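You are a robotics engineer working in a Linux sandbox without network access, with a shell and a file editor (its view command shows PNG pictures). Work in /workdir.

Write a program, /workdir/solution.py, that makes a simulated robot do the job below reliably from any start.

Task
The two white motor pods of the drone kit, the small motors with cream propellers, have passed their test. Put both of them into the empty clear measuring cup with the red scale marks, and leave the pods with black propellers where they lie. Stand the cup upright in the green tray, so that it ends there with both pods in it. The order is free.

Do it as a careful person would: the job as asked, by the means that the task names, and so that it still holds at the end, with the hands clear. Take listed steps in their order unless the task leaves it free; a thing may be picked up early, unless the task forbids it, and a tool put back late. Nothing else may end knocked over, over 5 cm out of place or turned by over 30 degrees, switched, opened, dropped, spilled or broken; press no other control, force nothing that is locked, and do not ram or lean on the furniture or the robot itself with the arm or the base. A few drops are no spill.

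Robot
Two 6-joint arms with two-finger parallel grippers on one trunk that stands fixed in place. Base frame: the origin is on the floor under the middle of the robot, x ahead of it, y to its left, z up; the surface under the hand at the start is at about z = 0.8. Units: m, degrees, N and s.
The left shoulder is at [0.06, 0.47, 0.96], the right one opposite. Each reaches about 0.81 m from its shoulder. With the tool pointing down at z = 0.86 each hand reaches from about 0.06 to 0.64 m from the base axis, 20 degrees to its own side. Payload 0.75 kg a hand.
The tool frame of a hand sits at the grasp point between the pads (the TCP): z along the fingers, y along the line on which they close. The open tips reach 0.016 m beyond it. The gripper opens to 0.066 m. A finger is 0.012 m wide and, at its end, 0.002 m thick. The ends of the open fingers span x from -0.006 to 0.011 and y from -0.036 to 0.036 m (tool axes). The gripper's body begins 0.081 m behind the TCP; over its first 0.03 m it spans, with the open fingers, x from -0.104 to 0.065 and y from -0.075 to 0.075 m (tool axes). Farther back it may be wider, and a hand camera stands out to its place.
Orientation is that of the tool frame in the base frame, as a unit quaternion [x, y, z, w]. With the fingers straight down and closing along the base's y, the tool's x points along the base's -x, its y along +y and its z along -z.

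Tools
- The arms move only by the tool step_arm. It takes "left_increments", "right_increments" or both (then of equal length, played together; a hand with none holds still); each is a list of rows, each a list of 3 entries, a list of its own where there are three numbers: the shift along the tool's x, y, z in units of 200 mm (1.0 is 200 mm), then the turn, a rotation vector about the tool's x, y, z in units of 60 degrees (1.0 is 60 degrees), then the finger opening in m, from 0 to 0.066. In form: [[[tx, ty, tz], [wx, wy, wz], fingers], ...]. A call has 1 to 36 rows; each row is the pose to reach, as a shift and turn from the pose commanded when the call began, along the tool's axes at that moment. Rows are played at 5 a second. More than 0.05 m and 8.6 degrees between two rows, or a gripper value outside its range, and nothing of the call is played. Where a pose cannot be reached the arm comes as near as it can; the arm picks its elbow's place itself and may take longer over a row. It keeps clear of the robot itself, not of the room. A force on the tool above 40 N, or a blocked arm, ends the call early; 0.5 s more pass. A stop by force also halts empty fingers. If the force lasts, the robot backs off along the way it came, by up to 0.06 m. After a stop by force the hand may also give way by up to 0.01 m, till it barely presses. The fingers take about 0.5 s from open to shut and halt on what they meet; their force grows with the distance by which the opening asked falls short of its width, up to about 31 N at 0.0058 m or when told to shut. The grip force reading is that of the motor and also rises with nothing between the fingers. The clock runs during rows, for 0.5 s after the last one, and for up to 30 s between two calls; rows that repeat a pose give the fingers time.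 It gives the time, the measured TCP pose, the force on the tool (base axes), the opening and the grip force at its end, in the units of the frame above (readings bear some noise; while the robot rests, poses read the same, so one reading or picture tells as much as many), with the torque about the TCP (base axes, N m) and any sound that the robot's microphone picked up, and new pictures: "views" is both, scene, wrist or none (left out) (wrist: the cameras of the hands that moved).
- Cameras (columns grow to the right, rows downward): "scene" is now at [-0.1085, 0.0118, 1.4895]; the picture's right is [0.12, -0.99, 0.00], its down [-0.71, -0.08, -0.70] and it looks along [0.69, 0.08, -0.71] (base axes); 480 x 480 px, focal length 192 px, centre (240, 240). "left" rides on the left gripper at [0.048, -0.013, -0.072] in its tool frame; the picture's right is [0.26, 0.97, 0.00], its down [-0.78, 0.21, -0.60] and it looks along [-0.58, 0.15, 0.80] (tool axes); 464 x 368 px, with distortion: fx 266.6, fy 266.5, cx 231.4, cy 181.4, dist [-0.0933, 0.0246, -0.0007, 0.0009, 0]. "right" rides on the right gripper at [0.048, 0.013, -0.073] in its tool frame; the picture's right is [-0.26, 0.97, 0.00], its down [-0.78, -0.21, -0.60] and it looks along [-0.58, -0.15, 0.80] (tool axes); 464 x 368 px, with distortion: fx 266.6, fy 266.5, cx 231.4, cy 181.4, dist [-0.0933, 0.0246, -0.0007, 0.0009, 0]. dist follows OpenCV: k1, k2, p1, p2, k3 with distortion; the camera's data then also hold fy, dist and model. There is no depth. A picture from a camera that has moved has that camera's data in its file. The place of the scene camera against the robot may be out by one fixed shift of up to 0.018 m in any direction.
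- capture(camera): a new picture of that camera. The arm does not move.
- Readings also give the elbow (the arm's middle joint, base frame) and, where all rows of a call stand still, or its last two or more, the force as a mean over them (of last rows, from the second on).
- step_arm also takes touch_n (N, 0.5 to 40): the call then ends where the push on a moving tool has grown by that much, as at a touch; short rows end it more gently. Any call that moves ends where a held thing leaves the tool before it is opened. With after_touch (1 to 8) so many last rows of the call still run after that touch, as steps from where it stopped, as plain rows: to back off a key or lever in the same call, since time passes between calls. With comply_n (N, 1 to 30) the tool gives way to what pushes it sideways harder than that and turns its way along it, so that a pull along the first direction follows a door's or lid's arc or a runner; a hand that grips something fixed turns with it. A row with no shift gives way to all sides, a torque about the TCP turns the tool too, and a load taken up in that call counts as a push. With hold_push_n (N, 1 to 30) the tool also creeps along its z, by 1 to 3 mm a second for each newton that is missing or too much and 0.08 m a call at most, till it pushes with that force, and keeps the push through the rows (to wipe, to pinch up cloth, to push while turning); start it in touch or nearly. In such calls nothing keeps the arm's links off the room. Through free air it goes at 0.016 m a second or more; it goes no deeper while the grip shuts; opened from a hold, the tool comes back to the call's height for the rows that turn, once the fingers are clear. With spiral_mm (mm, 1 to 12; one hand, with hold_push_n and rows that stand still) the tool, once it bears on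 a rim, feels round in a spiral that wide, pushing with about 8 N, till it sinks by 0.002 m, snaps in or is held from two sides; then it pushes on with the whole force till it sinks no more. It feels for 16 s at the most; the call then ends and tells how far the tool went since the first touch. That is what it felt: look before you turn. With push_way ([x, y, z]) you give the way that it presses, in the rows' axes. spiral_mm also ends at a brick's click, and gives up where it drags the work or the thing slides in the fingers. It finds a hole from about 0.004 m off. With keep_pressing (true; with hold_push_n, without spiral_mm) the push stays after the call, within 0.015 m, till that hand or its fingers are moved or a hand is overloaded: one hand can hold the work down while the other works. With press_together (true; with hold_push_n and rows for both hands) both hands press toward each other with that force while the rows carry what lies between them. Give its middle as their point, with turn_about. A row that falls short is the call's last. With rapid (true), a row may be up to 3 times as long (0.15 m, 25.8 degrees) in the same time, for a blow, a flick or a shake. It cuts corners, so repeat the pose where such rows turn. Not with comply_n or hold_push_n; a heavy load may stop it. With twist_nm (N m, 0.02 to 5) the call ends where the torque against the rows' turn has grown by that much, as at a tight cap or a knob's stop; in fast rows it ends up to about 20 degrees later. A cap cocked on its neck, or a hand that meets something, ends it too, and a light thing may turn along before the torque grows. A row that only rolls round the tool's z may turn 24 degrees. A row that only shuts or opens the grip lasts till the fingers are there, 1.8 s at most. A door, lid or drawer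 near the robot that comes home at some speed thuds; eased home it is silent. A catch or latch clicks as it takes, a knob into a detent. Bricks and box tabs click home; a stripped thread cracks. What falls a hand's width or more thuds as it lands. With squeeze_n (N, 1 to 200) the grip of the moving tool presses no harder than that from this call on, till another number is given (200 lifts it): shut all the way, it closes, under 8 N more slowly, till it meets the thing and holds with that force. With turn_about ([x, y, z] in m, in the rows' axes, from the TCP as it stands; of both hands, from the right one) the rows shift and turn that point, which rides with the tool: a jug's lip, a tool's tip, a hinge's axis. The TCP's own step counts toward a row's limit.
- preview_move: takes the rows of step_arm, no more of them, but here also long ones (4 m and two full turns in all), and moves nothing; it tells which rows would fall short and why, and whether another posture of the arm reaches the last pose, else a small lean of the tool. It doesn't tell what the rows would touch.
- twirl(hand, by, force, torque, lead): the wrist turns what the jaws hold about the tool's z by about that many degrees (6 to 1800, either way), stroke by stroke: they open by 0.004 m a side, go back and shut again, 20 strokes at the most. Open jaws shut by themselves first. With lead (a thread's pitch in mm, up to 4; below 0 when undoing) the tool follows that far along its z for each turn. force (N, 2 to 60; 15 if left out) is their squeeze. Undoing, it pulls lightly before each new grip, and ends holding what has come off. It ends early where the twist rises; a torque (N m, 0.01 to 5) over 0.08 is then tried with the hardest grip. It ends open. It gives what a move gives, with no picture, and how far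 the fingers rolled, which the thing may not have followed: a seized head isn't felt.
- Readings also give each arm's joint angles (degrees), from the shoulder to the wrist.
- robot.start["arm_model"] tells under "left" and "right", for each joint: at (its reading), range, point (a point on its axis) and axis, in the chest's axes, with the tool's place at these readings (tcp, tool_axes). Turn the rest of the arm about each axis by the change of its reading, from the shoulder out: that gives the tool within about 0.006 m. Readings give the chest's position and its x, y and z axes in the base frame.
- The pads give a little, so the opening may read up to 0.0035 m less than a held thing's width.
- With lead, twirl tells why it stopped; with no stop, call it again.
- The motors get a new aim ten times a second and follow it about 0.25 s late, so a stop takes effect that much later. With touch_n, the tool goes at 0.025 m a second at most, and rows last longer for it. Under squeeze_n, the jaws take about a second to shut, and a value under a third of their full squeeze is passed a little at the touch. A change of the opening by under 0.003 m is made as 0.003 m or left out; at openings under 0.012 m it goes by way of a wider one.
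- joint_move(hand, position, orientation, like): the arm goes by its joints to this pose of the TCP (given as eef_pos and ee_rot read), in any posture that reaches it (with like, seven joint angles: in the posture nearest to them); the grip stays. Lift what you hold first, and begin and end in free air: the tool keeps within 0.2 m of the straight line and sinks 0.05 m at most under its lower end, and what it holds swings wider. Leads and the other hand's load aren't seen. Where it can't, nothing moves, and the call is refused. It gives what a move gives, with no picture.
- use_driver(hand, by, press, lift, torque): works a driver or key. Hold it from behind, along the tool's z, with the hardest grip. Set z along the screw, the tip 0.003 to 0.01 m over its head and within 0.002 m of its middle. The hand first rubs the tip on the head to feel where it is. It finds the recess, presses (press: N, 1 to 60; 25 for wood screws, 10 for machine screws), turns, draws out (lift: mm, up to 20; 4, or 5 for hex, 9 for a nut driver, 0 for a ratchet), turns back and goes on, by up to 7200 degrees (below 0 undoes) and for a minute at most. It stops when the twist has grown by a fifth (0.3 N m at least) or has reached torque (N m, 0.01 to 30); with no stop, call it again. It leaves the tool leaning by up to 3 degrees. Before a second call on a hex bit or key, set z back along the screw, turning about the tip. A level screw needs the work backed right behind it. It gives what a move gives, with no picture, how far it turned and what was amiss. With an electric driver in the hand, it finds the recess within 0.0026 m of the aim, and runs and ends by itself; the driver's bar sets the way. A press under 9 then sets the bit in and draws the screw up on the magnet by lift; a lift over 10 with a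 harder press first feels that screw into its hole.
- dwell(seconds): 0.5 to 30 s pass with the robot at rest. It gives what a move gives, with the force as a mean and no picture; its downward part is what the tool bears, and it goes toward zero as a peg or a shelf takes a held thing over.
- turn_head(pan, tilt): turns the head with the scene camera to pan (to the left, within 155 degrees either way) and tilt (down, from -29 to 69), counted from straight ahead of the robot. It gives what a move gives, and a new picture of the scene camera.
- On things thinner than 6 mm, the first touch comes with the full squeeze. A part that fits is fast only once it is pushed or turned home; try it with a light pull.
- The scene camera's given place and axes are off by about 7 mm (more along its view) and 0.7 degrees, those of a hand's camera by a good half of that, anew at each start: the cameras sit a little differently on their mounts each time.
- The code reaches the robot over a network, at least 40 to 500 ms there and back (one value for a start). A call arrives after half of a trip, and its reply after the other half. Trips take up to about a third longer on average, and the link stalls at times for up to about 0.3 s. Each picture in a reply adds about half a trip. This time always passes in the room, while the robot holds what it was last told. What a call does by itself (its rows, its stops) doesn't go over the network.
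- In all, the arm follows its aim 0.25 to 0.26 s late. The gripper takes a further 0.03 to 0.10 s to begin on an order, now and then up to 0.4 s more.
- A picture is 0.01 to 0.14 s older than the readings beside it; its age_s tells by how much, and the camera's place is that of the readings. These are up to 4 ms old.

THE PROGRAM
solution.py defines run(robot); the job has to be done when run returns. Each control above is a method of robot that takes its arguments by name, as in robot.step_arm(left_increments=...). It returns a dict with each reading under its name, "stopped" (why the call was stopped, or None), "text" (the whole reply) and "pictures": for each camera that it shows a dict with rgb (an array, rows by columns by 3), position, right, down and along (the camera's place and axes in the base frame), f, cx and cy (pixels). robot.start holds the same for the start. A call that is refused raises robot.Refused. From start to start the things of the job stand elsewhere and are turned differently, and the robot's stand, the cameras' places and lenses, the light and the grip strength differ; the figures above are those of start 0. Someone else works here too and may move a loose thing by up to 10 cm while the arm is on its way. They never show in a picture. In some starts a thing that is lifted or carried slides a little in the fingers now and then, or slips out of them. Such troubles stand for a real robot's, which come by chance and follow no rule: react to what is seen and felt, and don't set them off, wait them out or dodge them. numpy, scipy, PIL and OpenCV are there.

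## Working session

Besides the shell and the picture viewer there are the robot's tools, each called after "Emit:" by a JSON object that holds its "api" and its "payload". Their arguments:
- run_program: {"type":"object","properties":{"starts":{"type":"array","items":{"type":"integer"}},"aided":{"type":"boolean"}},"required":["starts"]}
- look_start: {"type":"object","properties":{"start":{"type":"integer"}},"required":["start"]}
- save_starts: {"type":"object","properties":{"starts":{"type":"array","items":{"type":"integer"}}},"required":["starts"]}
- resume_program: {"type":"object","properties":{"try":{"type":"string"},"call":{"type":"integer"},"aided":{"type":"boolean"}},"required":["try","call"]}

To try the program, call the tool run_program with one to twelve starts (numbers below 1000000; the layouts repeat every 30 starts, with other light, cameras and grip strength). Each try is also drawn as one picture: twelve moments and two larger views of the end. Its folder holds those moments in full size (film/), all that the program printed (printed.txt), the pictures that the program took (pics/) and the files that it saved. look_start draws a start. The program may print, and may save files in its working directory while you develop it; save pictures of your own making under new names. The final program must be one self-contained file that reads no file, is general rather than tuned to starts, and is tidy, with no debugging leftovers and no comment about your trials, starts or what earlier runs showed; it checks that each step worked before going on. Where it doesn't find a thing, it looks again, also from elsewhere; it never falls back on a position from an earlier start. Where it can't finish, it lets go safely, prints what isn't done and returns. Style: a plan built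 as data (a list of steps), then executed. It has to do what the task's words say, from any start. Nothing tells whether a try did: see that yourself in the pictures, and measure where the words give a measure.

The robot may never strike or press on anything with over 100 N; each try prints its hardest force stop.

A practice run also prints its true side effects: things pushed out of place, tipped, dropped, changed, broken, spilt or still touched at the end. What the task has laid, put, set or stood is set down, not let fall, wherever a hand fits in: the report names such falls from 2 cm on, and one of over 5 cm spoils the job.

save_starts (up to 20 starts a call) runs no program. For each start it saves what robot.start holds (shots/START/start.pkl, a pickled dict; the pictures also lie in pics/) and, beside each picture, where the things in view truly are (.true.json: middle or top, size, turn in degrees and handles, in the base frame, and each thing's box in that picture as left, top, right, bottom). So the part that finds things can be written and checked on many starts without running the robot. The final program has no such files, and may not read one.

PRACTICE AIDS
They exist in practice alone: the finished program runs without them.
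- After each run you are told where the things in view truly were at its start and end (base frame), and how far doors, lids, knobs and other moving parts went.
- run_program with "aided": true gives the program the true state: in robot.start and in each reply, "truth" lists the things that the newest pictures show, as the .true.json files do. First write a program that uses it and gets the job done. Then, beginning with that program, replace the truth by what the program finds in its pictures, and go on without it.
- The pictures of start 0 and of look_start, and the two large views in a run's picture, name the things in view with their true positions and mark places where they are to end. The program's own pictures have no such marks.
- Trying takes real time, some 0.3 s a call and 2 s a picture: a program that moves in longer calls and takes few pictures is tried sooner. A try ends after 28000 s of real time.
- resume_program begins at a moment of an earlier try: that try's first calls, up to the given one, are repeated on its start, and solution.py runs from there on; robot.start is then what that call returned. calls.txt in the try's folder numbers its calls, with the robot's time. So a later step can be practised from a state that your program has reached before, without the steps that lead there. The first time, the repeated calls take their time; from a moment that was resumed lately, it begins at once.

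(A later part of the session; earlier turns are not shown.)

```bash
cd /workdir; cat src/h_job.py
```

```text
# ---------------------------------------------------------------- the job

SURVEY = np.array([[20, 12, 85, 0, 53, -150], [35, -10, 110, 0, 70, -50], [50, -15, 118, 0, 65, 60],
                   [60, -18, 119, 0, 48, 150], [55, -3, 104, 0, 49, 150], [75, 19, 79, 0, 42, 150],
                   [62, 19, 79, 0, 42, 150], [48, 19, 79, 0, 42, 150], [32, 19, 79, 0, 42, 150]], float)
BENCH_MIDDLE, BENCH_HALF = np.array([0.5, 0.1]), 0.36
ON_THE_BENCH, IN_THE_CUP = (0.0, 0.062), (0.03, 0.13)
CLEAR_CUP, LEAST_CUP, LEAST_TRAY = 0.58, 0.48, 0.55
LEAST_PINCH, LEAST_CUP_GRIP = 0.001, 0.04
IN_PASSING, AT_A_GLANCE = 1, 2


def note(*values):
    pass


class Job:
    """What is known of the bench, and the actions that the plan is made of. None stands for: to be looked at."""

    def __init__(self, robot):
        self.arm, self.other_arm = Arm(robot, "left"), Arm(robot, "right")
        self.eye, self.overview, self.surveys, self.overview_searched = self.arm.eye, None, 0, False
        self.cup, self.cup_hint, self.cup_doubt = None, None, 0
        self.tray, self.tray_hint, self.tray_doubt = None, None, False
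        self.loose, self.contents, self.unseen, self.pod_hints = [], [], [], []
        self.held, self.poised, self.carry, self.taken_at = None, False, None, None
        self.withdrawn = False

    # What holds at present

    def arm_aside(self):
        return self.other_arm.q[0] < 8

    def surveyed(self):
        return self.overview is not None

    def cup_known(self):
        return self.cup is not None

    def pods_known(self):
        return sum(pod.white for pod in self.loose + self.contents) + (self.held is not None) >= 2

    def is_in(self, pod):
        middles = pod.at(np.array([POD_MIDDLE, POD_BALANCE])) - self.cup.place
        return middles[:, 2].max() < CUP_HEIGHT - 0.002 and np.hypot(*middles[:, :2].T).max() < CUP_FOOT

    def loaded(self, count):
        return sum(pod.white and self.is_in(pod) for pod in self.contents) >= count

    def picked(self, count):
        return self.held is not None or self.loaded(count)

    def brought(self, count):
        return self.poised or self.loaded(count)

    def tray_known(self):
        return self.tray is not None

    def cup_stood(self):
        """A cup that is moved out of the tray while a pod is on its way gets that pod first."""
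        return self.tray.spare(self.cup.place) > -0.003 or self.held is not None

    def cup_taken(self):
        return self.carry is not None or self.cup_stood()

    # Looking

    def visit(self, postures):
        """A picture from each of these postures."""
        views = []
        for q in postures:
            self.arm.travel(q)
            views.append(self.arm.hide_load(self.arm.look(learn=True)))
        self.eye.calibrate()
        return views

    def get_clear(self):
        self.arm.rise()
        if self.held is None:
            self.arm.opening = WIDE_OPEN

    def look_around(self, target, distance, slant, count):
        self.get_clear()
        return self.visit(self.arm.tour(target, distance, slant, count))

    def make_room(self):
        self.other_arm.travel(np.r_[5.0, self.other_arm.q[1:]])

    def survey(self):
        self.get_clear()
        postures = SURVEY + (0, -9, 6)[self.surveys % 3] * np.eye(6)[0]
        self.overview = self.visit(postures[:4]) + self.visit(postures[4:])
        self.surveys, self.overview_searched = self.surveys + 1, False

    def floor_at(self, place):
        return TABLE + TRAY_FLOOR * (self.tray_hint is not None and self.tray_hint.spare(place) > -0.01)

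    def inspect_cup(self):
        if self.cup_hint is None:
            self.cup_hint = locate_cup(self.overview, BENCH_MIDDLE - [0.1, 0], 0.32).place
        near, floor = self.cup_hint, self.floor_at(self.cup_hint)
        views = self.look_around(near + 0.05 * UP, 0.2, 45, 5)
        cup, lately = locate_cup(views, near, 0.13, floor), locate_cup(views[-2:], near, 0.13, floor)
        note("cup", cup.place, cup.score, "lately", lately.place, lately.score)
        if lately.score > CLEAR_CUP + 0.05 and np.linalg.norm(lately.place - cup.place) > 0.004:
            cup, views = lately, None
        elif cup.score < CLEAR_CUP and self.contents + self.unseen:
            cup = self.cup_by_contents(views, near, floor) or cup
        if cup.score < LEAST_CUP:
            self.cup_hint = self.overview = None
            raise Trouble("the cup is not to be seen")
        for pod in self.contents + self.unseen:
            pod.place = pod.place + cup.place - near
        self.cup_hint, self.cup_doubt = cup.place, self.cup_doubt * (np.linalg.norm(cup.place - near) < 0.004)
        if views is None or np.linalg.norm(cup.place - near) > 0.04:
            raise Trouble("the cup has been moved")
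        if self.contents + self.unseen:
            self.find_contents(views, cup)
        self.cup = cup

    def cup_by_contents(self, views, near, floor):
        """Against some backgrounds the cup hardly shows, but the pods that it holds aloft do."""
        expected = self.contents + self.unseen
        pods = recognise_pods(views, expected)
        if pods:
            shifts = [min((pod.place - other.place for other in expected), key=np.linalg.norm) for pod in pods]
            cup = locate_cup(views, near + np.mean(shifts, 0), 0.003, floor)
        else:
            pods = detect_pods(views, near, 0.12, (0.05, 0.13), [], len(expected))
            middles = [pod.at(POD_MIDDLE) for pod in pods if pod.at(POD_MIDDLE)[2] > TABLE + 0.045]
            cup = locate_cup(views, np.mean(middles, 0), 0.012, floor) if middles else None
        note("cup by pods", cup and cup.place, cup and cup.score, pods)
        return cup and Cup(cup.place, CLEAR_CUP)

    def find_contents(self, views, cup):
        expected = self.contents + self.unseen
        for distance in (0.16, 0.2, None):
            found = recognise_pods(views, expected)
            found += detect_pods(views, cup.place, 0.07, IN_THE_CUP, found, len(expected) - len(found))
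            found = [pod for pod in found if np.linalg.norm((pod.at(POD_BALANCE) - cup.place)[:2]) < 0.05
                     and pod.at(POD_BALANCE)[2] > TABLE + 0.03]
            note("contents", found)
            if len(found) == len(expected) or distance is None:
                break
            views = views + self.look_around(cup.place + 0.075 * UP, distance, 55, 4)
        expected.sort(key=lambda pod: min((np.linalg.norm(pod.place - other.place) for other in found), default=0))
        self.contents, self.unseen = found, expected[len(found):]
        if self.unseen:
            self.pod_hints.append(np.r_[cup.place[:2], TABLE + 0.02])

    def find_pods(self):
        if not self.pod_hints and self.overview_searched:
            self.overview = self.cup = None
            raise Trouble("a white pod is not to be seen")
        if not self.pod_hints:
            self.pod_hints, self.overview_searched = likely_pod_spots(self.overview, BENCH_MIDDLE, BENCH_HALF)[:3], True
        spot, views = self.pod_hints.pop(0), []
        for distance in (0.21, 0.26):
            views += self.look_around(spot, distance, 50, 6)
            away = [pod for pod in self.loose if np.abs(pod.at(POD_MIDDLE) - spot)[:2].max() > 0.1]
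            found = recognise_pods(views, [pod for pod in self.loose if pod not in away])
            found += detect_pods(views, spot, 0.12, ON_THE_BENCH, self.contents + found)
            note("pods at", spot, found)
            self.loose = found + [pod for pod in away if not any(pod.overlaps(other) for other in found)]
            if self.pods_known():
                self.pod_hints, self.unseen = [], []
                return

    def find_tray(self):
        near = self.tray_hint or locate_tray(self.overview, BENCH_MIDDLE - [0.1, 0.1], 0.32)
        tray = locate_tray(self.look_around(near.place + 0.05 * UP, 0.24, 40, 3), near.place, 0.13)
        note("tray", tray.place, tray.yaw, tray.score)
        if tray.score < LEAST_TRAY:
            self.tray_hint = self.overview = None
            raise Trouble("the green tray is not to be seen")
        self.tray_doubt &= bool(np.linalg.norm(tray.place - near.place) < 0.008)
        self.tray = self.tray_hint = tray

    def confirm_cup(self, view, care):
        """Check that the cup stands where it stood. A doubt calls for a better look, which settles doubts of its kind."""
        evidence = self.cup.shows(self.arm.hide_load(view).hide(balls_of(self.contents)))
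        note("confirm", evidence, care)
        if evidence < 0.66 and care > self.cup_doubt:
            self.cup, self.cup_doubt = self.cup if care == IN_PASSING else None, care
            raise Trouble("the cup may have been moved")

    def glance_at_cup(self, bound_for):
        """Look down at the cup from close by the posture that the arm is bound for."""
        self.get_clear()
        q, _, strain = self.arm.outlooks(self.cup.place + 0.04 * UP, 0.19, 50)
        self.arm.travel(q[np.argmin(strain + 0.01 * np.abs(q - bound_for).max(1))], 0.025)
        return self.arm.look()

    # The pods

    def obstacles(self, apart=()):
        things = self.loose + self.contents + [self.cup, self.tray_hint]
        return balls_of(thing for thing in things if thing is not None and thing not in apart)

    def lose_track(self, pod):
        """Forget where a pod lies, so that it is looked for again."""
        if pod in self.contents:
            self.cup = None
        else:
            self.loose.remove(pod)
            self.pod_hints = [np.r_[pod.at(POD_MIDDLE)[:2], TABLE + 0.02]]

    def choose_pod(self):
        """A pod that has not gone right into the cup, else the nearest white one that can be taken."""
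        if all(self.is_in(pod) for pod in self.contents):
            pods = sorted((pod for pod in self.loose if pod.white), key=lambda pod: pod.place[0])
        else:
            pods = [max(self.contents, key=lambda pod: pod.at(POD_MIDDLE)[2])]
        for least_gap in (0.0005, -0.003):
            for pod in pods:
                if pinch := plan_pinch(self.arm, pod, self.obstacles([pod]), least_gap):
                    return pod, pinch
        self.lose_track(pods[0])
        raise Trouble("no way to reach a pod's guard")

    def pick_pod(self):
        arm = self.arm
        pod, (place, axes) = self.choose_pod()
        ready = place - STAND_OFF * axes[:, 2]
        arm.rise()
        arm.opening = PINCH_OPENING
        arm.travel(self.eye.joints_for(ready + 0.06 * UP, axes))
        arm.slide((ready, axes))
        arm.settle((ready, axes))
        view, pinched = arm.look(), place + TIP * axes[:, 2]
        again = pod.copy().fit([view], (3, 2, 1), pod.keep_near(0.002))
        shift = np.cross(again.at((pinched - pod.place) @ pod.axes) - pinched, unit(pinched - view.place))
        note("ready", again, "shift", np.linalg.norm(shift), again.shows([view], *again.parts()))
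        if again.score < 0.12 or np.linalg.norm(shift) > 0.005:
            self.lose_track(pod)
            raise Trouble("a pod has been moved")
        arm.slide((place - 0.008 * axes[:, 2], axes), 0.005)
        arm.slide((place, axes), 0.004)
        arm.settle((place, axes))
        arm.grip(0.0, 8, squeeze_n=200)
        note("shut", arm.width)
        if not 0.0012 < arm.width < 0.006:
            arm.let_go(PINCH_OPENING)
            arm.slide((ready, axes), 0.005)
            self.lose_track(pod)
            raise Trouble("the fingers missed a pod's guard")
        way = plan_lift(pod, self.obstacles([pod]))
        (self.contents if pod in self.contents else self.loose).remove(pod)
        self.taken_at, self.held = arm.pose, Pinched(pod.carried(undone(arm.pose)))
        arm.load, arm.least_width = self.held.balls(), LEAST_PINCH
        arm.slide((place + 0.045 * way, axes), 0.005)
        arm.rise()
        self.follow_held(arm.look())

    def follow_held(self, view):
        """See how the pod now sits in the fingers, and tell how far it has slid."""
        before = self.held.copy()
        self.held.follow(self.eye.from_tool(view))
        self.arm.load = self.held.balls()
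        note("held", self.held.carried(self.arm.pose), "was", before.carried(self.arm.pose), self.held.score, self.arm.width)
        return np.linalg.norm(self.arm.load - before.balls(), axis=1).max()

    def release_planner(self):
        return Release(self.arm, self.held, self.cup, self.contents, self.obstacles([self.cup] + self.contents))

    def above_cup(self, place, axes):
        """The pose straight above this one at which the held pod clears the cup and what is in it."""
        top = balls_of([self.cup] + self.contents)[:, 2].max() - TABLE
        return place + (top + 0.012 - self.arm.load_height(place, axes)) * UP, axes

    def bring_pod(self):
        place, axes = self.release_planner().anywhere(not self.contents)
        view = self.glance_at_cup(self.eye.joints_for(*self.above_cup(place, axes)))
        slid = self.follow_held(view)
        if self.held.score < LEAST_HELD:
            raise Slipped("the pod does not show in the fingers")
        self.confirm_cup(view, AT_A_GLANCE)
        if slid > 0.003:
            place, axes = self.release_planner().anywhere(not self.contents)
        place, axes = self.above_cup(place, axes)
        self.arm.travel(self.eye.joints_for(place + 0.02 * UP, axes), 0.025)
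        self.arm.slide((place, axes))
        self.poised = True

    def check_pod_and_cup(self):
        view = self.arm.look()
        slid = self.follow_held(view)
        self.confirm_cup(view, IN_PASSING)
        return slid

    def put_pod(self):
        arm, self.poised = self.arm, False
        self.check_pod_and_cup()
        place, axes = self.release_planner().near(arm.pose[1], 4)
        arm.slide(self.above_cup(place, axes))
        arm.settle(self.above_cup(place, axes))
        for above in (0.03, 0.012):
            arm.slide((place + above * UP, axes), 0.005)
        if self.check_pod_and_cup() > 0.003:
            arm.slide(self.above_cup(place, axes))
            self.poised = True
            raise Trouble("the pod has slid in the fingers")
        arm.slide((place + 0.001 * UP, axes), 0.003)
        arm.settle((place + 0.001 * UP, axes), tries=2)
        note("release", self.held.carried(arm.pose))
        self.contents.append(self.held.carried(arm.pose))
        self.held, self.cup, self.cup_doubt = None, None, 0
        self.leave_pod((place, axes))

    def leave_pod(self, pose):
        self.arm.let_go(RELEASE_OPENING)
        self.arm.slide((pose[0] - 0.025 * pose[1][:, 2], pose[1]), 0.004)
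        self.arm.slide((pose[0] - 0.04 * pose[1][:, 2] + 0.07 * UP, pose[1]), 0.015)

    def expect_pod_below(self):
        """The held pod has left the fingers here: have it looked for on the bench, and in the cup if that is near."""
        pod, self.held = self.held.carried(self.arm.pose), None
        self.pod_hints = [np.r_[pod.at(POD_MIDDLE)[:2], TABLE + 0.02]]
        if np.linalg.norm((pod.at(POD_MIDDLE) - self.cup_hint)[:2]) < 0.08:
            self.unseen, self.cup = self.unseen + [pod], None

    def put_pod_back(self):
        arm, (place, axes) = self.arm, self.taken_at
        arm.least_width = None
        arm.rise()
        arm.travel(self.eye.joints_for(place + 0.08 * UP, axes), 0.025)
        arm.slide((place + 0.012 * UP, axes), 0.005)
        self.expect_pod_below()
        self.leave_pod((place + 0.012 * UP, axes))

    # The cup

    def take_cup(self):
        arm = self.arm
        goal, obstacles = self.tray.place + TRAY_FLOOR * UP, self.obstacles([self.cup] + self.contents)
        (place, axes), end = plan_carry(arm, self.cup, goal, self.contents, obstacles, self.tray.balls())
        ready = place - 0.06 * axes[:, 2]
        self.confirm_cup(self.glance_at_cup(self.eye.joints_for(ready + 0.07 * UP, axes)), AT_A_GLANCE)
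        arm.travel(self.eye.joints_for(ready + 0.07 * UP, axes))
        arm.slide((ready, axes))
        arm.settle((ready, axes))
        self.confirm_cup(arm.look(), IN_PASSING)
        arm.slide((place - 0.02 * axes[:, 2], axes), 0.006)
        arm.slide((place, axes), 0.005)
        arm.settle((place, axes))
        arm.grip(0.0, 9, squeeze_n=25)
        note("shut on cup", arm.width, arm.squeeze)
        if not 0.046 < arm.width < 0.06:
            self.cup = None
            self.leave_cup((place, axes))
            raise Trouble("the fingers missed the cup")
        arm.least_width, self.carry, self.taken_at = LEAST_CUP_GRIP, end, (place, axes)

    def carried_pods(self, pose):
        """The pods in the held cup when the tool has this pose."""
        return [pod.carried(undone(self.taken_at)).carried(pose) for pod in self.contents]

    def expect_cup_at(self, pose):
        """The held cup leaves the fingers with the tool at this pose: have it and the tray looked at again."""
        self.contents = self.carried_pods(pose)
        self.cup_hint = pose[0] + pose[1] @ ((self.cup.place - self.taken_at[0]) @ self.taken_at[1])
        self.cup, self.cup_doubt, self.tray, self.carry = None, 0, None, None

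    def leave_cup(self, pose):
        self.arm.let_go(WIDE_OPEN)
        self.arm.slide((pose[0] - 0.06 * pose[1][:, 2], pose[1]), 0.006)
        self.arm.rise()

    def carry_cup_over(self, pose):
        arm, (place, axes) = self.arm, self.arm.pose
        arm.slide((np.r_[place[:2], self.taken_at[0][2] + CUP_LIFT], axes), 0.006)
        arm.slide((pose[0] + CUP_LIFT * UP, pose[1]), 0.012)
        arm.settle((pose[0] + CUP_LIFT * UP, pose[1]))

    def lower_cup(self, pose):
        """Bring the cup down, and tell how far above this pose the hand has come to rest."""
        for above, step in ((0.008, 0.005), (-0.001, 0.003)):
            self.arm.slide((pose[0] + above * UP, pose[1]), step, free=False)
        note("lowered", self.arm.pose[0][2] - pose[0][2])
        return self.arm.pose[0][2] - pose[0][2]

    def release_cup(self, pose):
        self.expect_cup_at(pose)
        self.leave_cup(pose)

    def stand_cup_in_tray(self):
        self.carry_cup_over(self.carry)
        evidence = self.tray.shows(self.arm.look().hide(balls_of(self.carried_pods(self.arm.pose))))
        note("tray below", evidence)
        if evidence < 0.6 and not self.tray_doubt:
            self.tray_doubt = True
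            self.put_back()
            raise Trouble("the tray may have been moved")
        if self.lower_cup(self.carry) > 0.6 * TRAY_HEIGHT:
            self.put_back()
            raise Trouble("the cup has not come down to the tray's floor")
        self.release_cup(self.carry)

    # Ending, and mishaps

    def withdraw(self):
        self.arm.rise()
        self.arm.travel(SURVEY[0] * [1, 1, 1, 1, 1, 0])
        self.withdrawn = True

    def put_back(self):
        """Set down whatever the hand holds where it was taken."""
        if self.carry is not None:
            self.carry_cup_over(self.taken_at)
            self.lower_cup(self.taken_at)
            self.release_cup(self.taken_at)
        elif self.held is not None:
            self.put_pod_back()

    def recover(self):
        """Take stock when the load may have slipped out. A pod can hang on although the fingers read shut."""
        arm, (place, axes) = self.arm, self.arm.pose
        if self.carry is not None:
            self.expect_cup_at((np.r_[place[:2], self.taken_at[0][2]], axes))
            self.leave_cup((place, axes))
        elif self.held is not None:
            self.follow_held(arm.look())
            if self.held.score < LEAST_HELD and arm.width > LEAST_PINCH:
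                self.put_pod_back()
            elif self.held.score < LEAST_HELD:
                self.expect_pod_below()
                arm.let_go(RELEASE_OPENING)

    def attempt(self, purpose, action):
        """Do an action; if it fails, say why and leave things so that the plan can go on."""
        try:
            action(self)
        except self.arm.robot.Refused as refusal:
            print(f"Trying to {purpose}: a move was refused ({refusal}).")
            self.arm.adrift = True
        except Trouble as trouble:
            print(f"Trying to {purpose}: {trouble}.")
            if isinstance(trouble, Slipped):
                self.attempt("take stock", Job.recover)


# Each step: what it is for, how to tell that this holds, what to do otherwise, and how often that may be tried.
PLAN = [
    ("move the right arm aside", Job.arm_aside, Job.make_room, 3),
    ("look over the bench", Job.surveyed, Job.survey, 4),
    ("find the cup and see what is in it", Job.cup_known, Job.inspect_cup, 40),
    ("find the green tray", Job.tray_known, Job.find_tray, 14),
    ("take hold of the cup", Job.cup_taken, Job.take_cup, 12),
    ("stand the cup in the tray", Job.cup_stood, Job.stand_cup_in_tray, 8),
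    ("find both white pods", Job.pods_known, Job.find_pods, 16),
    ("pick up a white pod", lambda job: job.picked(1), Job.pick_pod, 10),
    ("bring it over the cup", lambda job: job.brought(1), Job.bring_pod, 20),
    ("put it into the cup", lambda job: job.loaded(1), Job.put_pod, 20),
    ("pick up the other white pod", lambda job: job.picked(2), Job.pick_pod, 12),
    ("bring that one over the cup", lambda job: job.brought(2), Job.bring_pod, 24),
    ("put it into the cup as well", lambda job: job.loaded(2), Job.put_pod, 24),
    ("take the hand away", lambda job: job.withdrawn, Job.withdraw, 3),
]


def run(robot):
    """Do the first step of the plan whose result does not hold, again and again, till all of them hold."""
    job, tries = Job(robot), [0] * len(PLAN)
    while (number := next((n for n, step in enumerate(PLAN) if not step[1](job)), None)) is not None:
        purpose, _, action, most = PLAN[number]
        if tries[number] == most:
            job.attempt("put down what is held", Job.put_back)
            job.attempt("take the hand away", Job.withdraw)
            print(f"Not done: could not {purpose}, nor do the steps after that.")
            return
        tries[number] += 1
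        note("STEP", purpose)
        job.attempt(purpose, action)
    print("Both white pods are in the cup, and the cup stands in the tray.")
```

```bash
cd /workdir; cat src/a_geometry.py src/b_cameras.py src/c_arms.py src/c_hand.py | cut -c1-200
```

```text
import copy
from functools import lru_cache

import cv2
import numpy as np
from scipy import ndimage
from scipy.sparse import coo_matrix
from scipy.spatial import cKDTree
from scipy.spatial.transform import Rotation

TABLE = 0.8
UP = np.array([0.0, 0.0, 1.0])
SHOULDER = {"left": np.array([0.06, 0.47, 0.96]), "right": np.array([0.06, -0.47, 0.96])}
MIRROR = {"left": -1.0, "right": 1.0}
ELBOW_OFFSET, UPPER_ARM, FOREARM, HAND = 0.05955, 0.3, 0.3, 0.19973
WIDE_OPEN = 0.066


class Trouble(Exception):
    """A step of the job could not be done."""


class Slipped(Trouble):
    """What the fingers held may no longer be between them."""


# ---------------------------------------------------------------- geometry

def unit(v):
    v = np.asarray(v, float)
    return v / np.maximum(np.linalg.norm(v, axis=-1, keepdims=True), 1e-12)


def turn(axis, degrees):
    """Rotation matrices about base axis 0, 1 or 2; degrees may be an array."""
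    a = np.radians(np.asarray(degrees, float))
    i, j = (axis + 1) % 3, (axis + 2) % 3
    m = np.zeros(a.shape + (3, 3))
    m[..., axis, axis] = 1.0
    m[..., i, i] = m[..., j, j] = np.cos(a)
    m[..., j, i] = np.sin(a)
    m[..., i, j] = -np.sin(a)
    return m


def spin(vector):
    return Rotation.from_rotvec(vector).as_matrix()


def spin_of(matrix):
    return Rotation.from_matrix(matrix).as_rotvec()


def angle_between(a, b):
    return np.degrees(np.arccos(np.clip((np.sum(a * b, axis=(-1, -2)) - 1) / 2, -1, 1)))


def flipped(m):
    return np.swapaxes(m, -1, -2)


def undone(pose):
    """The pose of the outer frame as seen from the frame with this pose."""
    return -pose[0] @ pose[1], pose[1].T


def every(*choices):
    """All combinations of the choices, as one flat array for each."""
    return [g.ravel() for g in np.meshgrid(*choices, indexing="ij")]


def tool_axes(azimuth, tilt, roll=0.0):
    """Fingers down, leaning by tilt toward azimuth, then rolled about their own axis."""
    return turn(2, azimuth) @ turn(1, 180.0 - np.asarray(tilt, float)) @ turn(2, roll)


def bearing(side, point):
    d = np.asarray(point)[:2] - SHOULDER[side][:2]
    return np.degrees(np.arctan2(d[1], d[0]))


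def forward(side, q):
    """Tool place and axes for six joint angles (degrees)."""
    q, s = np.asarray(q, float), MIRROR[side]
    axes = turn(2, s * q[..., 0]) @ turn(1, q[..., 1])
    place = SHOULDER[side] + axes @ np.array([ELBOW_OFFSET, 0.0, UPPER_ARM])
    axes = axes @ turn(1, q[..., 2])
    place = place + axes[..., 2] * FOREARM
    axes = axes @ turn(2, s * q[..., 3]) @ turn(1, q[..., 4]) @ turn(2, s * q[..., 5])
    return place + axes[..., 2] * HAND, axes


def inverse(side, place, axes):
    """Joint angles for a tool pose; out of reach the elbow comes out straight."""
    s = MIRROR[side]
    w = place - axes[..., 2] * HAND - SHOULDER[side]
    upper, lean = np.hypot(ELBOW_OFFSET, UPPER_ARM), np.arctan2(ELBOW_OFFSET, UPPER_ARM)
    waist, out = np.degrees(np.arctan2(w[..., 1], w[..., 0])), np.hypot(w[..., 0], w[..., 1])
    bend = np.arccos(np.clip((out ** 2 + w[..., 2] ** 2 - upper ** 2 - FOREARM ** 2) / (2 * upper * FOREARM), -1, 1))
    shoulder = np.arctan2(out, w[..., 2]) - np.arctan2(FOREARM * np.sin(bend), upper + FOREARM * np.cos(bend)) - lean
    shoulder, elbow = np.degrees(shoulder), np.degrees(bend + lean)
    m = flipped(turn(2, waist) @ turn(1, shoulder + elbow)) @ axes
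    wrist = np.degrees([np.arctan2(m[..., 1, 2], m[..., 0, 2]), np.arccos(np.clip(m[..., 2, 2], -1, 1)),
                        np.arctan2(m[..., 2, 1], -m[..., 2, 0])])
    return np.stack([s * waist, shoulder, elbow, s * wrist[0], wrist[1], s * wrist[2]], -1)


JOINT_LOW = np.array([-120.0, -60.0, 12.0, -150.0, 4.0, -173.0])
JOINT_HIGH = np.array([120.0, 70.0, 170.0, 150.0, 124.0, 173.0])


def joint_room(q):
    """Degrees left to the nearest joint limit or singular posture."""
    return np.minimum(q - JOINT_LOW, JOINT_HIGH - q).min(-1)


# ---------------------------------------------------------------- cameras

def camera_axes(picture):
    u, _, vt = np.linalg.svd(np.stack([picture["right"], picture["down"], picture["along"]], 1))
    return u @ vt


class View:
    """One picture with its lens and its best known pose."""

    def __init__(self, picture):
        self.rgb = np.ascontiguousarray(picture["rgb"][..., :3]).astype(np.uint8)
        self.focal = np.array([picture["f"], picture.get("fy", picture["f"])], float)
        self.centre = np.array([picture["cx"], picture["cy"]], float)
        self.dist = np.array(picture.get("dist", np.zeros(5)), float)
        self.place, self.axes = np.array(picture["position"], float), camera_axes(picture)
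        self.free = np.ones(self.rgb.shape[:2], np.uint8)

    def pixels(self, local):
        depth = np.maximum(local[..., 2], 2e-3)
        x, y = local[..., 0] / depth, local[..., 1] / depth
        k1, k2, p1, p2 = self.dist[:4].tolist()
        r2 = np.minimum(x * x + y * y, 2.2)
        gain = 1 + r2 * (k1 + r2 * k2)
        (fx, fy), (cx, cy), gain = self.focal.tolist(), self.centre.tolist(), gain + 2 * (p1 * y + p2 * x)
        return np.stack([(x * gain + p2 * r2) * fx + cx, (y * gain + p1 * r2) * fy + cy], -1)

    def project(self, points):
        return self.pixels((points - self.place.astype(points.dtype)) @ self.axes.astype(points.dtype))

    def local_rays(self, uv):
        lens = np.array([[self.focal[0], 0, self.centre[0]], [0, self.focal[1], self.centre[1]], [0, 0, 1]])
        flat = cv2.undistortPointsIter(np.asarray(uv, float).reshape(-1, 1, 2), lens, self.dist, None, None,
                                       (3, 20, 1e-9)).reshape(-1, 2)
        return np.c_[flat, np.ones(len(flat))]

    def on_plane(self, uv, height=TABLE):
        rays = self.local_rays(uv) @ self.axes.T
        return self.place + rays * ((self.place[2] - height) / np.maximum(-rays[:, 2:], 1e-3))

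    def sees(self, uv):
        """Whether these pixels are in the picture and not hidden by the fingers."""
        rows, columns = self.free.shape
        u, v = np.rint(uv[..., 0]).astype(int), np.rint(uv[..., 1]).astype(int)
        inside = (u >= 1) & (v >= 1) & (u < columns - 1) & (v < rows - 1)
        return inside & (self.free[np.clip(v, 0, rows - 1), np.clip(u, 0, columns - 1)] > 0)

    def cover(self, balls, margin):
        """A mask of the pixels behind these balls (x, y, z, radius)."""
        mask = np.zeros(self.free.shape, np.uint8)
        sizes = (balls[:, 3] + margin) * self.focal[0] / np.linalg.norm(balls[:, :3] - self.place, axis=1)
        for (u, v), size in zip(self.project(balls[:, :3]), sizes):
            cv2.circle(mask, (round(u), round(v)), round(size + 0.5), 1, -1)
        return mask

    def hide(self, balls):
        self.free &= 1 - self.cover(balls, 0.003)
        return self


def sample(image, uv):
    """Bilinear lookup at any array of pixels."""
    flat = np.asarray(uv, np.float32).reshape(-1, 2)
    padded = np.zeros((-(-len(flat) // 1024) * 1024, 2), np.float32)
    padded[:len(flat)] = flat
    out = cv2.remap(image, padded.reshape(-1, 1024, 2), None, cv2.INTER_LINEAR, borderMode=cv2.BORDER_REPLICATE)
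    return out.reshape((-1,) + image.shape[2:])[:len(flat)].reshape(uv.shape[:-1] + image.shape[2:])


def table_grid(middle, half, step, height=TABLE):
    g = np.arange(-half, half + step / 2, step)
    x, y = np.meshgrid(middle[0] - g, middle[1] - g, indexing="ij")
    return np.stack([x, y, np.full_like(x, height)], -1)


def table_features(view):
    """Small marks on the table, described as seen from straight above."""
    rise = view.place[2] - TABLE
    step = float(np.clip(rise / 270, 0.0006, 0.0012))
    ahead = view.axes[:2, 2] / max(-view.axes[2, 2], 0.7)
    grid = table_grid(view.place[:2] + 0.5 * rise * ahead, min(1.5 * rise, 0.42), step)
    uv = view.project(grid)
    offset = grid - view.place
    distance = np.linalg.norm(offset, axis=-1)
    usable = view.sees(uv) & (rise > 0.45 * distance) & (offset @ view.axes[:, 2] > 0.3 * distance)
    flat = cv2.remap(view.rgb, uv.astype(np.float32), None, cv2.INTER_CUBIC, borderMode=cv2.BORDER_REPLICATE)
    grey = cv2.cvtColor(flat, cv2.COLOR_RGB2GRAY)
    sift = cv2.SIFT_create(nfeatures=1800, contrastThreshold=0.01)
    found = sift.detect(grey, cv2.erode(usable.astype(np.uint8), np.ones((11, 11))))
    found = list({(round(k.pt[0]), round(k.pt[1])): k for k in found if k.size < 14}.values())
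    if len(found) < 10:
        return None
    for k in found:
        k.angle = 0
    found, looks = sift.compute(grey, found)
    at = np.array([k.pt for k in found]) - 0.25
    spots = grid[0, 0] - step * np.c_[at[:, 1], at[:, 0], np.zeros(len(at))]
    around = sample(cv2.medianBlur(flat, 11), at).astype(float)
    on_mat = around[:, 2] > 1.05 * around[:, :2].max(1)
    return view.local_rays(view.project(spots)), looks, on_mat


class Eye:
    """A hand camera that learns its mount and the arm's joint offsets from what it sees."""

    SPREAD = np.r_[0.01, 0.7, 0.7, 3.0, 3.0, 3.0, [0.003] * 3, np.radians([0.3] * 3), np.radians([0.3] * 2), 0.002]
    WOBBLE = np.r_[[0.0004] * 3, np.radians([0.08] * 3)]

    def __init__(self, side, start):
        self.side = side
        model, picture = start["arm_model"][side], start["pictures"][side]
        place, axes = forward(side, np.delete(model["at"], 2))
        self.mount_place = axes.T @ (np.array(picture["position"]) - place)
        self.mount_axes = axes.T @ camera_axes(picture)
        self.errors = np.zeros(len(self.SPREAD))
        self.views, self.keys, self.pairs = [], [], []

    def mount(self, errors=None):
        errors = self.errors if errors is None else errors
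        return self.mount_place + errors[6:9], spin(errors[9:12]) @ self.mount_axes

    def tool_pose(self, q, errors=None):
        """Where the tool truly is when the joints read q."""
        errors = self.errors if errors is None else errors
        place, axes = forward(self.side, q + errors[:6])
        lean = spin([errors[12], errors[13], 0.0])
        return (place - SHOULDER[self.side]) @ lean.T + SHOULDER[self.side] + errors[14] * UP, lean @ axes

    def joints_for(self, place, axes):
        """The joint readings at which the tool truly has this pose."""
        lean = spin([self.errors[12], self.errors[13], 0.0])
        place = (place - self.errors[14] * UP - SHOULDER[self.side]) @ lean + SHOULDER[self.side]
        return inverse(self.side, place, lean.T @ axes) - self.errors[:6]

    def camera_pose(self, q, errors=None):
        place, axes = self.tool_pose(q, errors)
        offset, mount = self.mount(errors)
        return place + axes @ offset, axes @ mount

    def add(self, picture, opening, learn):
        view = View(picture)
        axes = view.axes @ self.mount_axes.T
        q = inverse(self.side, view.place - axes @ self.mount_place, axes)
        view.q, view.opening, view.correction = q, opening, np.zeros(6)
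        view.place, view.axes = self.camera_pose(q)
        self.mask_fingers(view)
        self.views.append(view)
        if learn:
            self.link(view)
        return view

    def from_tool(self, view):
        """The same view with its pose given in the tool frame."""
        local = copy.copy(view)
        local.place, local.axes = self.mount()
        return local

    def mask_fingers(self, view):
        offset, mount = self.mount()
        for corners in finger_corners(view.opening):
            for a, b in zip(corners, corners[1:]):
                ring = np.concatenate([a, b])
                dense = (ring[:, None] + (ring[None] - ring[:, None])[None] * np.linspace(0, 1, 6)[:, None, None, None])
                local = (dense.reshape(-1, 3) - offset) @ mount
                local = local[local[:, 2] > 0.004]
                if len(local) > 2:
                    uv = np.clip(view.pixels(local), -3000, 3000)
                    cv2.fillConvexPoly(view.free, cv2.convexHull(np.rint(uv).astype(np.int32)), 0)

    def link(self, view):
        """Match the view's table marks with those of the most helpful earlier views."""
        view.marks = table_features(view)
        if view.marks is None:
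            return
        here = self.spots(view)
        near = sorted(self.keys, key=lambda k: np.linalg.norm(np.median(self.spots(k), 0) - np.median(here, 0)))
        for other in near[:7]:
            there = self.spots(other)
            a, b = view.marks[1], other.marks[1]
            cost = (a * a).sum(1)[:, None] + (b * b).sum(1) - 2 * a @ b.T
            apart = (here * here).sum(1)[:, None] + (there * there).sum(1) - 2 * here @ there.T
            cost[apart > (0.06 if len(self.pairs) < 10 else 0.025) ** 2] = 1e9
            two = np.argpartition(cost, 1, axis=1)[:, :2]
            best, second = np.take_along_axis(cost, two, 1).T
            i = np.flatnonzero((best < 0.6 * second) & (best < 320 ** 2))
            if len(i) < 12:
                continue
            _, agree = cv2.findHomography(here[i, :2], there[two[i, 0], :2], cv2.RANSAC, 0.0025)
            if agree is None or agree.sum() < 12:
                continue
            i = i[agree[:, 0] > 0]
            i = i[np.linspace(0, len(i) - 1, min(len(i), 90)).astype(int)]
            j = two[i, 0]
            self.pairs.append((len(self.keys), self.keys.index(other), view.marks[0][i], other.marks[0][j],
                               view.marks[2][i] & other.marks[2][j]))
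        self.keys.append(view)

    @staticmethod
    def spots(view):
        rays = view.marks[0] @ view.axes.T
        return view.place + rays * ((view.place[2] - TABLE) / -rays[:, 2:])

    def calibrate(self):
        """Choose the errors, and a small correction for each view, with which matched marks fall together."""
        if not self.pairs:
            return
        q = np.array([k.q for k in self.keys])
        ends = [np.concatenate([np.full(len(p[2]), p[n]) for p in self.pairs]) for n in (0, 1)]
        rays = [np.concatenate([p[n] for p in self.pairs]) for n in (2, 3)]
        on_mat = np.concatenate([p[4] for p in self.pairs])
        share = np.concatenate([np.full(len(p[2]), min(1.0, 15.0 / len(p[2]))) for p in self.pairs])

        def landing(places, axes, end):
            ray = np.einsum("nij,nj->ni", axes[ends[end]], rays[end])
            slope, rise = ray[:, :2] / np.maximum(-ray[:, 2:], 0.05), places[ends[end], 2:] - TABLE
            return places[ends[end], :2] + slope * rise, slope, rise[:, 0] * np.sqrt(1 + (slope ** 2).sum(1))

        def misfit(a, b):
            gap, parallax = a[0] - b[0], a[1] - b[1]
            way, lever = unit(parallax), np.linalg.norm(parallax, axis=1)
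            noise = 0.00005 + 0.0006 * (a[2] + b[2])
            along = (gap * way).sum(1) - np.where(on_mat, 0.0, 0.002) * lever
            return np.r_[(gap[:, 0] * way[:, 1] - gap[:, 1] * way[:, 0]) / noise,
                         along / np.hypot(noise, lever * np.where(on_mat, 0.0002, 0.02))]

        def shifted(pose, by):
            return pose[0] + by[..., :3], spin(by[..., 3:]) @ pose[1]
< truncated lines 344-345 >
...np.array([k.correction for k in self.keys])
        rows = np.arange(2 * len(share))
        for width in (30, 10, 4, 2, 1.5, 1.5) if len(self.keys) < 6 else (6, 2, 1.5):
            modelled = self.camera_pose(q, errors)
            pose = shifted(modelled, own)
            a, b = landing(*pose, 0), landing(*pose, 1)
            r = misfit(a, b)
            weight = np.tile(share, 2) / (1 + (r / width) ** 2)
            slope = 0
            for n, nudge in enumerate(np.eye(6) * 1e-6):
                near = shifted(pose, nudge)
                for end, changed in enumerate((misfit(landing(*near, 0), b), misfit(a, landing(*near, 1)))):
                    slope = slope + coo_matrix(((changed - r) * 1e6, (rows, 6 * np.tile(ends[end], 2) + n)),
                                               shape=(len(r), own.size)).tocsr()
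            chain = []
            for nudge in np.diag(self.SPREAD * 1e-3):
                near = self.camera_pose(q, errors + nudge)
                chain.append(np.c_[near[0] - modelled[0], spin_of(near[1] @ flipped(modelled[1]))].ravel() * 1e3)
            chain = np.c_[np.array(chain).T, np.diag(np.tile(self.WOBBLE, len(q)))]
            normal = chain.T @ (slope.T @ slope.multiply(weight[:, None])).toarray() @ chain
            scaled = np.r_[errors / self.SPREAD, (own / self.WOBBLE).ravel()]
            scaled -= np.linalg.solve(normal + np.eye(len(scaled)), chain.T @ (slope.T @ (weight * r)) + scaled)
            errors, own = scaled[:len(errors)] * self.SPREAD, scaled[len(errors):].reshape(-1, 6) * self.WOBBLE
        self.errors = errors
        for view, correction in zip(self.keys, own):
            view.correction = correction
        for view in self.views:
            view.place, view.axes = shifted(self.camera_pose(view.q), view.correction)


# Cross-sections of a finger: distance back from the tip, half width, inner and outer face.
FINGER = np.array([[0.0, 0.006, 0.0, 0.002], [0.048, 0.0235, 0.003, 0.021],
                   [0.052, 0.025, 0.003, 0.0255], [0.067, 0.031, 0.004, 0.026], [0.097, 0.022, 0.006, 0.027]])
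TIP = 0.016


def finger_corners(opening):
    """For each finger and cross-section the four corners, in the tool frame."""
    return np.array([[[[sx * half, side * (opening / 2 + face), TIP - back] for sx in (-1, 1) for face in (inner, outer)]
                      for back, half, inner, outer in FINGER] for side in (-1, 1)])


# ---------------------------------------------------------------- arms

CRUISE = 0.135


def joint_play(q):
    """How far each soft joint rests from its aim after moving up (first row) or down (second row)."""
    upper, fore = np.sin(np.radians([q[1] + 11.2, q[1] + q[2]]))
    return np.array([[-0.17, -1.1 + 0.4 * upper + 1.25 * fore, -0.15, -0.2, -0.25, -0.29],
                     [0.17, -0.1 + 1.55 * upper + 1.85 * fore, 1.0, 0.15, 0.3, 0.25]])


def between(start, end, shares):
    """Poses on the straight way from one pose to another."""
    shares = np.asarray(shares, float)[:, None]
    return start[0] + shares * (end[0] - start[0]), spin(shares * spin_of(end[1] @ start[1].T)) @ start[1]


class Arm:
    """One arm with its gripper and camera; poses are true poses as far as the camera has learned them."""

    def __init__(self, robot, side):
        self.robot, self.side, self.eye = robot, side, Eye(side, robot.start)
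        self.take(robot.start)
        self.aim, self.opening = None, min(self.width, WIDE_OPEN)
        self.way, self.learned = np.zeros(6, int), np.zeros((2, 6))
        self.load, self.least_width = np.zeros((0, 4)), None
        self.barred, self.adrift = [], False

    def take(self, reply):
        axes = Rotation.from_quat(reply[self.side + "_ee_rot"]).as_matrix()
        self.q = inverse(self.side, np.array(reply[self.side + "_eef_pos"]), axes)
        self.width, self.squeeze = reply[self.side + "_grip_width"], reply[self.side + "_finger_force"]
        self.stopped, self.fell_short = reply.get("stopped"), "out of reach" in reply.get("text", "")

    @property
    def pose(self):
        return self.eye.tool_pose(self.q)

    def anchor(self):
        """Command the present posture outright, so that later rows start from a known aim."""
        aim = self.q - joint_play(self.q).mean(0)
        place, axes = forward(self.side, aim)
        self.take(self.robot.joint_move(hand=self.side, position=place.tolist(), like=np.insert(aim, 2, 0).tolist(),
                                        orientation=Rotation.from_matrix(axes).as_quat().tolist()))
        self.aim, self.adrift = aim, False

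    def send(self, aims, **options):
        """Play joint aims as rows of step_arm; False if a call was stopped or fell short."""
        dense = [self.aim]
        for aim in aims:
            a, b = forward(self.side, dense[-1]), forward(self.side, aim)
            parts = int(max(np.linalg.norm(b[0] - a[0]) / 0.04, angle_between(a[1], b[1]) / 7.0)) + 1
            dense.extend(np.linspace(dense[-1], aim, parts + 1)[1:])
        for first in range(0, len(dense) - 1, 22):
            places, axes = forward(self.side, np.array(dense[first:first + 23]))
            shifts = (places[1:] - places[0]) @ axes[0] / 0.2
            turns = np.degrees(spin_of(axes[0].T @ axes[1:])) / 60
            rows = [[s.tolist(), t.tolist(), float(self.opening)] for s, t in zip(shifts, turns)]
            self.take(self.robot.step_arm(**{self.side + "_increments": rows}, **options))
            self.aim = dense[first + len(rows)]
            if self.stopped:
                self.aim, self.adrift = self.q, True
            elif self.fell_short:
                self.aim, self.adrift = self.q - joint_play(self.q).mean(0), True
                self.barred.append(self.q)
            if self.least_width is not None and self.width < self.least_width:
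                self.least_width = None
                raise Slipped("the fingers have closed further")
            if self.stopped or self.fell_short:
                return False
        return True

    def follow(self, path, free=True, **options):
        """Move through joint readings, aiming past the play of each joint."""
        if self.aim is None:
            self.anchor()
        aims, at, aim, moved = [], self.q, self.aim, np.zeros(6, bool)
        for q in path:
            moves = np.abs(q - at) > 0.05
            self.way = np.where(moves, q < at, self.way).astype(int)
            past = (joint_play(q) + self.learned)[self.way, np.arange(6)]
            if not aims:
                aims.append(np.where(moves, at - past, aim))
            at, aim, moved = np.where(moves, q, at), np.where(moves, q - past, aim), moved | moves
            aims.append(aim)
        if not self.send(aims + [aim] * 2, **options):
            return False
        if free:
            self.learned[self.way, np.arange(6)] += np.where(moved, 0.8 * (self.q - at), 0.0)
            self.learned = np.clip(self.learned, -0.7, 0.7)
        return True

    def persist(self, q, way, **options):
        """Follow way() to q. Friction alone can stop a stretched arm, so go on after a stop while there is headway."""
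        nearest, stalls = np.inf, 0
        while not self.follow(way(), **options):
            left = np.abs(q - self.q).max()
            stalls, nearest = stalls + (left > nearest - 1.0), min(left, nearest)
            if stalls > 2:
                raise Trouble("the arm is held back")

    def ease(self, places, axes):
        """Degrees of room that the joints have at these tool poses; a stretched elbow counts as short of room."""
        q = self.eye.joints_for(places, axes)
        room = np.minimum(joint_room(q), 0.5 * (q[..., 2] - JOINT_LOW[2]))
        for posture in self.barred:
            room = np.minimum(room, np.abs(q - posture).max(-1) - 6)
        return np.where(clear_of_robot(self.side, *forward(self.side, q)), room, -90)

    def load_height(self, places, axes):
        return (axes[..., 2, :] @ self.load[:, :3].T - self.load[:, 3]).min(-1, initial=0.0) + places[..., 2] - TABLE

    def height(self, places, axes):
        """Height over the table of the lowest point of the hand and its load."""
        return np.min([*hand_heights(places, axes, self.opening), self.load_height(places, axes)], 0)

    def travel(self, q, step=0.04):
        """Swing to these joint readings, rising midway as far as needed to keep hand and load above everything."""
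        def way():
            places, _ = forward(self.side, np.linspace(self.q, q, 9))
            length = np.linalg.norm(np.diff(places, axis=0), axis=1).sum()
            shares = np.linspace(0, 1, int(max(length / step, np.abs(q - self.q).max() / (170 * step))) + 2)
            for rise in range(0, 30, 2):
                path = self.q + shares[:, None] * (q - self.q) - rise * np.sin(np.pi * shares)[:, None] * np.eye(6)[1]
                low = self.height(*self.eye.tool_pose(path))
                need = np.minimum(low[0] + 0.4 * length * shares, low[-1] + 0.4 * length * (1 - shares))
                if (low > np.minimum(need, CRUISE) - 0.003).all():
                    break
            return path[1:]
        if self.adrift:
            self.anchor()
        self.persist(q, way)

    def slide(self, pose, step=0.01, **options):
        """Go to a pose in a straight line."""
        def way():
            here = self.pose
            rows = int(max(np.linalg.norm(pose[0] - here[0]) / step, angle_between(pose[1], here[1]) / (300 * step))) + 1
            return self.eye.joints_for(*between(here, pose, np.arange(1, rows + 1) / rows))
        self.persist(self.eye.joints_for(*pose), way, **options)

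    def rise(self, height=CRUISE - 0.03):
        """Lift the hand straight up till it and its load are this high over the table."""
        place, axes = self.pose
        if self.height(place, axes) < height - 0.005:
            self.slide((place + (height - self.height(place, axes)) * UP, axes), 0.015)

    def settle(self, pose, within=0.0008, tries=4):
        """Take out what the soft joints have left of a move."""
        for _ in range(tries):
            here = self.pose
            if np.linalg.norm(pose[0] - here[0]) < within and angle_between(pose[1], here[1]) < 1.0:
                break
            self.slide(pose)
        self.adrift |= bool(np.linalg.norm(pose[0] - self.pose[0]) > 0.003)

    def grip(self, opening, rows=4, **options):
        self.opening = float(np.clip(opening, 0.0, WIDE_OPEN))
        if self.aim is None:
            self.anchor()
        return self.send([self.aim] * rows, **options)

    def let_go(self, opening):
        self.load, self.least_width = np.zeros((0, 4)), None
        self.grip(opening, 5)

    def look(self, learn=False):
        picture = self.robot.capture(camera=self.side)["pictures"][self.side]
        return self.eye.add(picture, self.width, learn and not len(self.load))

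    def hide_load(self, view):
        """Mark what the load covers in the latest view."""
        place, axes = self.pose
        return view.hide(np.c_[place + self.load[:, :3] @ axes.T, self.load[:, 3]])

    def outlooks(self, target, distance, slant):
        """Postures that show a place past the fingers and their load, with the line of sight and the drawback of each."""
        side, tilt, roll, farther = every(np.arange(-60, 61, 20), np.arange(0, 73, 6), np.arange(-165, 166, 15), [0, 0.04, 0.08])
        axes = tool_axes(bearing(self.side, target) + side, tilt, roll)
        offset, mount = self.eye.mount()
        beside = -np.sign(((self.load[:, :3] - offset) @ mount)[:, 0].sum())
        sight = axes @ mount @ unit([0.45 * beside, -0.35 if beside else -0.1, 1.0])
        places = target - (distance + farther)[:, None] * sight - axes @ offset
        q, lean = self.eye.joints_for(places, axes), np.degrees(np.arccos(-sight[:, 2]))
        fine = (self.ease(places, axes) > 8) & (self.height(places, axes) > target[2] - TABLE + 0.075)
        fine &= (lean < 64) & (np.abs(q[:, 3]) < 75) & (q[:, 2] > 40)
        if not fine.any():
            raise Trouble("a place cannot be looked at")
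        strain = 0.0006 * np.abs(q[:, 3]) + 0.02 * np.maximum(50 - q[:, 2], 0) + 0.022 * np.maximum(lean - slant, 0)
        return q[fine], sight[fine], (strain + 5 * farther)[fine]

    def tour(self, target, distance, slant, count):
        """Some of the outlooks, with lines of sight as different as the arm allows, in a handy order."""
        q, sight, strain = self.outlooks(target, distance, slant)
        chosen, apart = [], -sight[:, 2]
        while len(chosen) < count:
            chosen.append(np.argmax(apart - strain))
            apart = np.linalg.norm(sight[:, None] - sight[chosen], axis=-1).min(1)
            apart = np.where(apart < 0.1, apart - 1, apart)
        tour = sorted(q[chosen], key=lambda posture: posture[5])
        return tour[::-1] if abs(tour[-1][5] - self.q[5]) < abs(tour[0][5] - self.q[5]) else tour


# Lower and upper corners, in the tool frame, of the gripper's slide, camera, motor and wrist.
HAND_BOXES = np.array([[[-0.028, -0.077, -0.115], [0.028, 0.077, -0.08]], [[0.02, -0.036, -0.115], [0.068, 0.036, -0.064]],
                       [[-0.105, -0.036, -0.14], [0.0, 0.036, -0.08]], [[-0.04, -0.04, -0.25], [0.04, 0.04, -0.11]]])
STAND_EDGE = np.array([0.16, 0.795])


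def box_distance(gaps):
    return np.linalg.norm(np.maximum(gaps, 0), axis=-1) + np.minimum(gaps.max(-1), 0)


def hand_clearance(local, opening):
    """Rough distance from the gripper of points given in the tool frame (below zero: inside)."""
    x, y, back = local[..., 0], np.abs(local[..., 1]) - opening / 2, TIP - local[..., 2]
    half, inner, outer = (np.interp(back, FINGER[:, 0], FINGER[:, n]) for n in (1, 2, 3))
    gap = box_distance(np.stack([np.maximum(-back, back - 0.1), 0.94 * (np.abs(x) - half),
                                 np.maximum(inner - y, 0.92 * (y - outer))], -1))
    for low, high in HAND_BOXES:
        gap = np.minimum(gap, box_distance(np.maximum(low - local, local - high)))
    return gap


def hand_heights(place, axes, opening):
    """Height over the table of the lowest point of the fingers, and of the rest of the hand."""
    rise = axes[..., 2, :]
    fingers = (rise @ finger_corners(opening).reshape(-1, 3).T).min(-1)
    body = (rise[..., None, None, :] * HAND_BOXES).min(-2).sum(-1).min(-1)
    return place[..., 2] + fingers - TABLE, place[..., 2] + body - TABLE


def clear_of_robot(side, place, axes):
    """Whether the hand keeps off the plate that the arms stand on, and off its own arm's foot."""
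    corners = np.concatenate([np.transpose(every(*box.T)) for box in HAND_BOXES] + [finger_corners(WIDE_OPEN).reshape(-1, 3)])
    points = place[..., None, :] + corners @ flipped(axes)
    off_foot = np.linalg.norm((points - SHOULDER[side])[..., :2], axis=-1) > 0.15
    return ((box_distance(points[..., ::2] - STAND_EDGE) > 0.045) & off_foot).all(-1)
```

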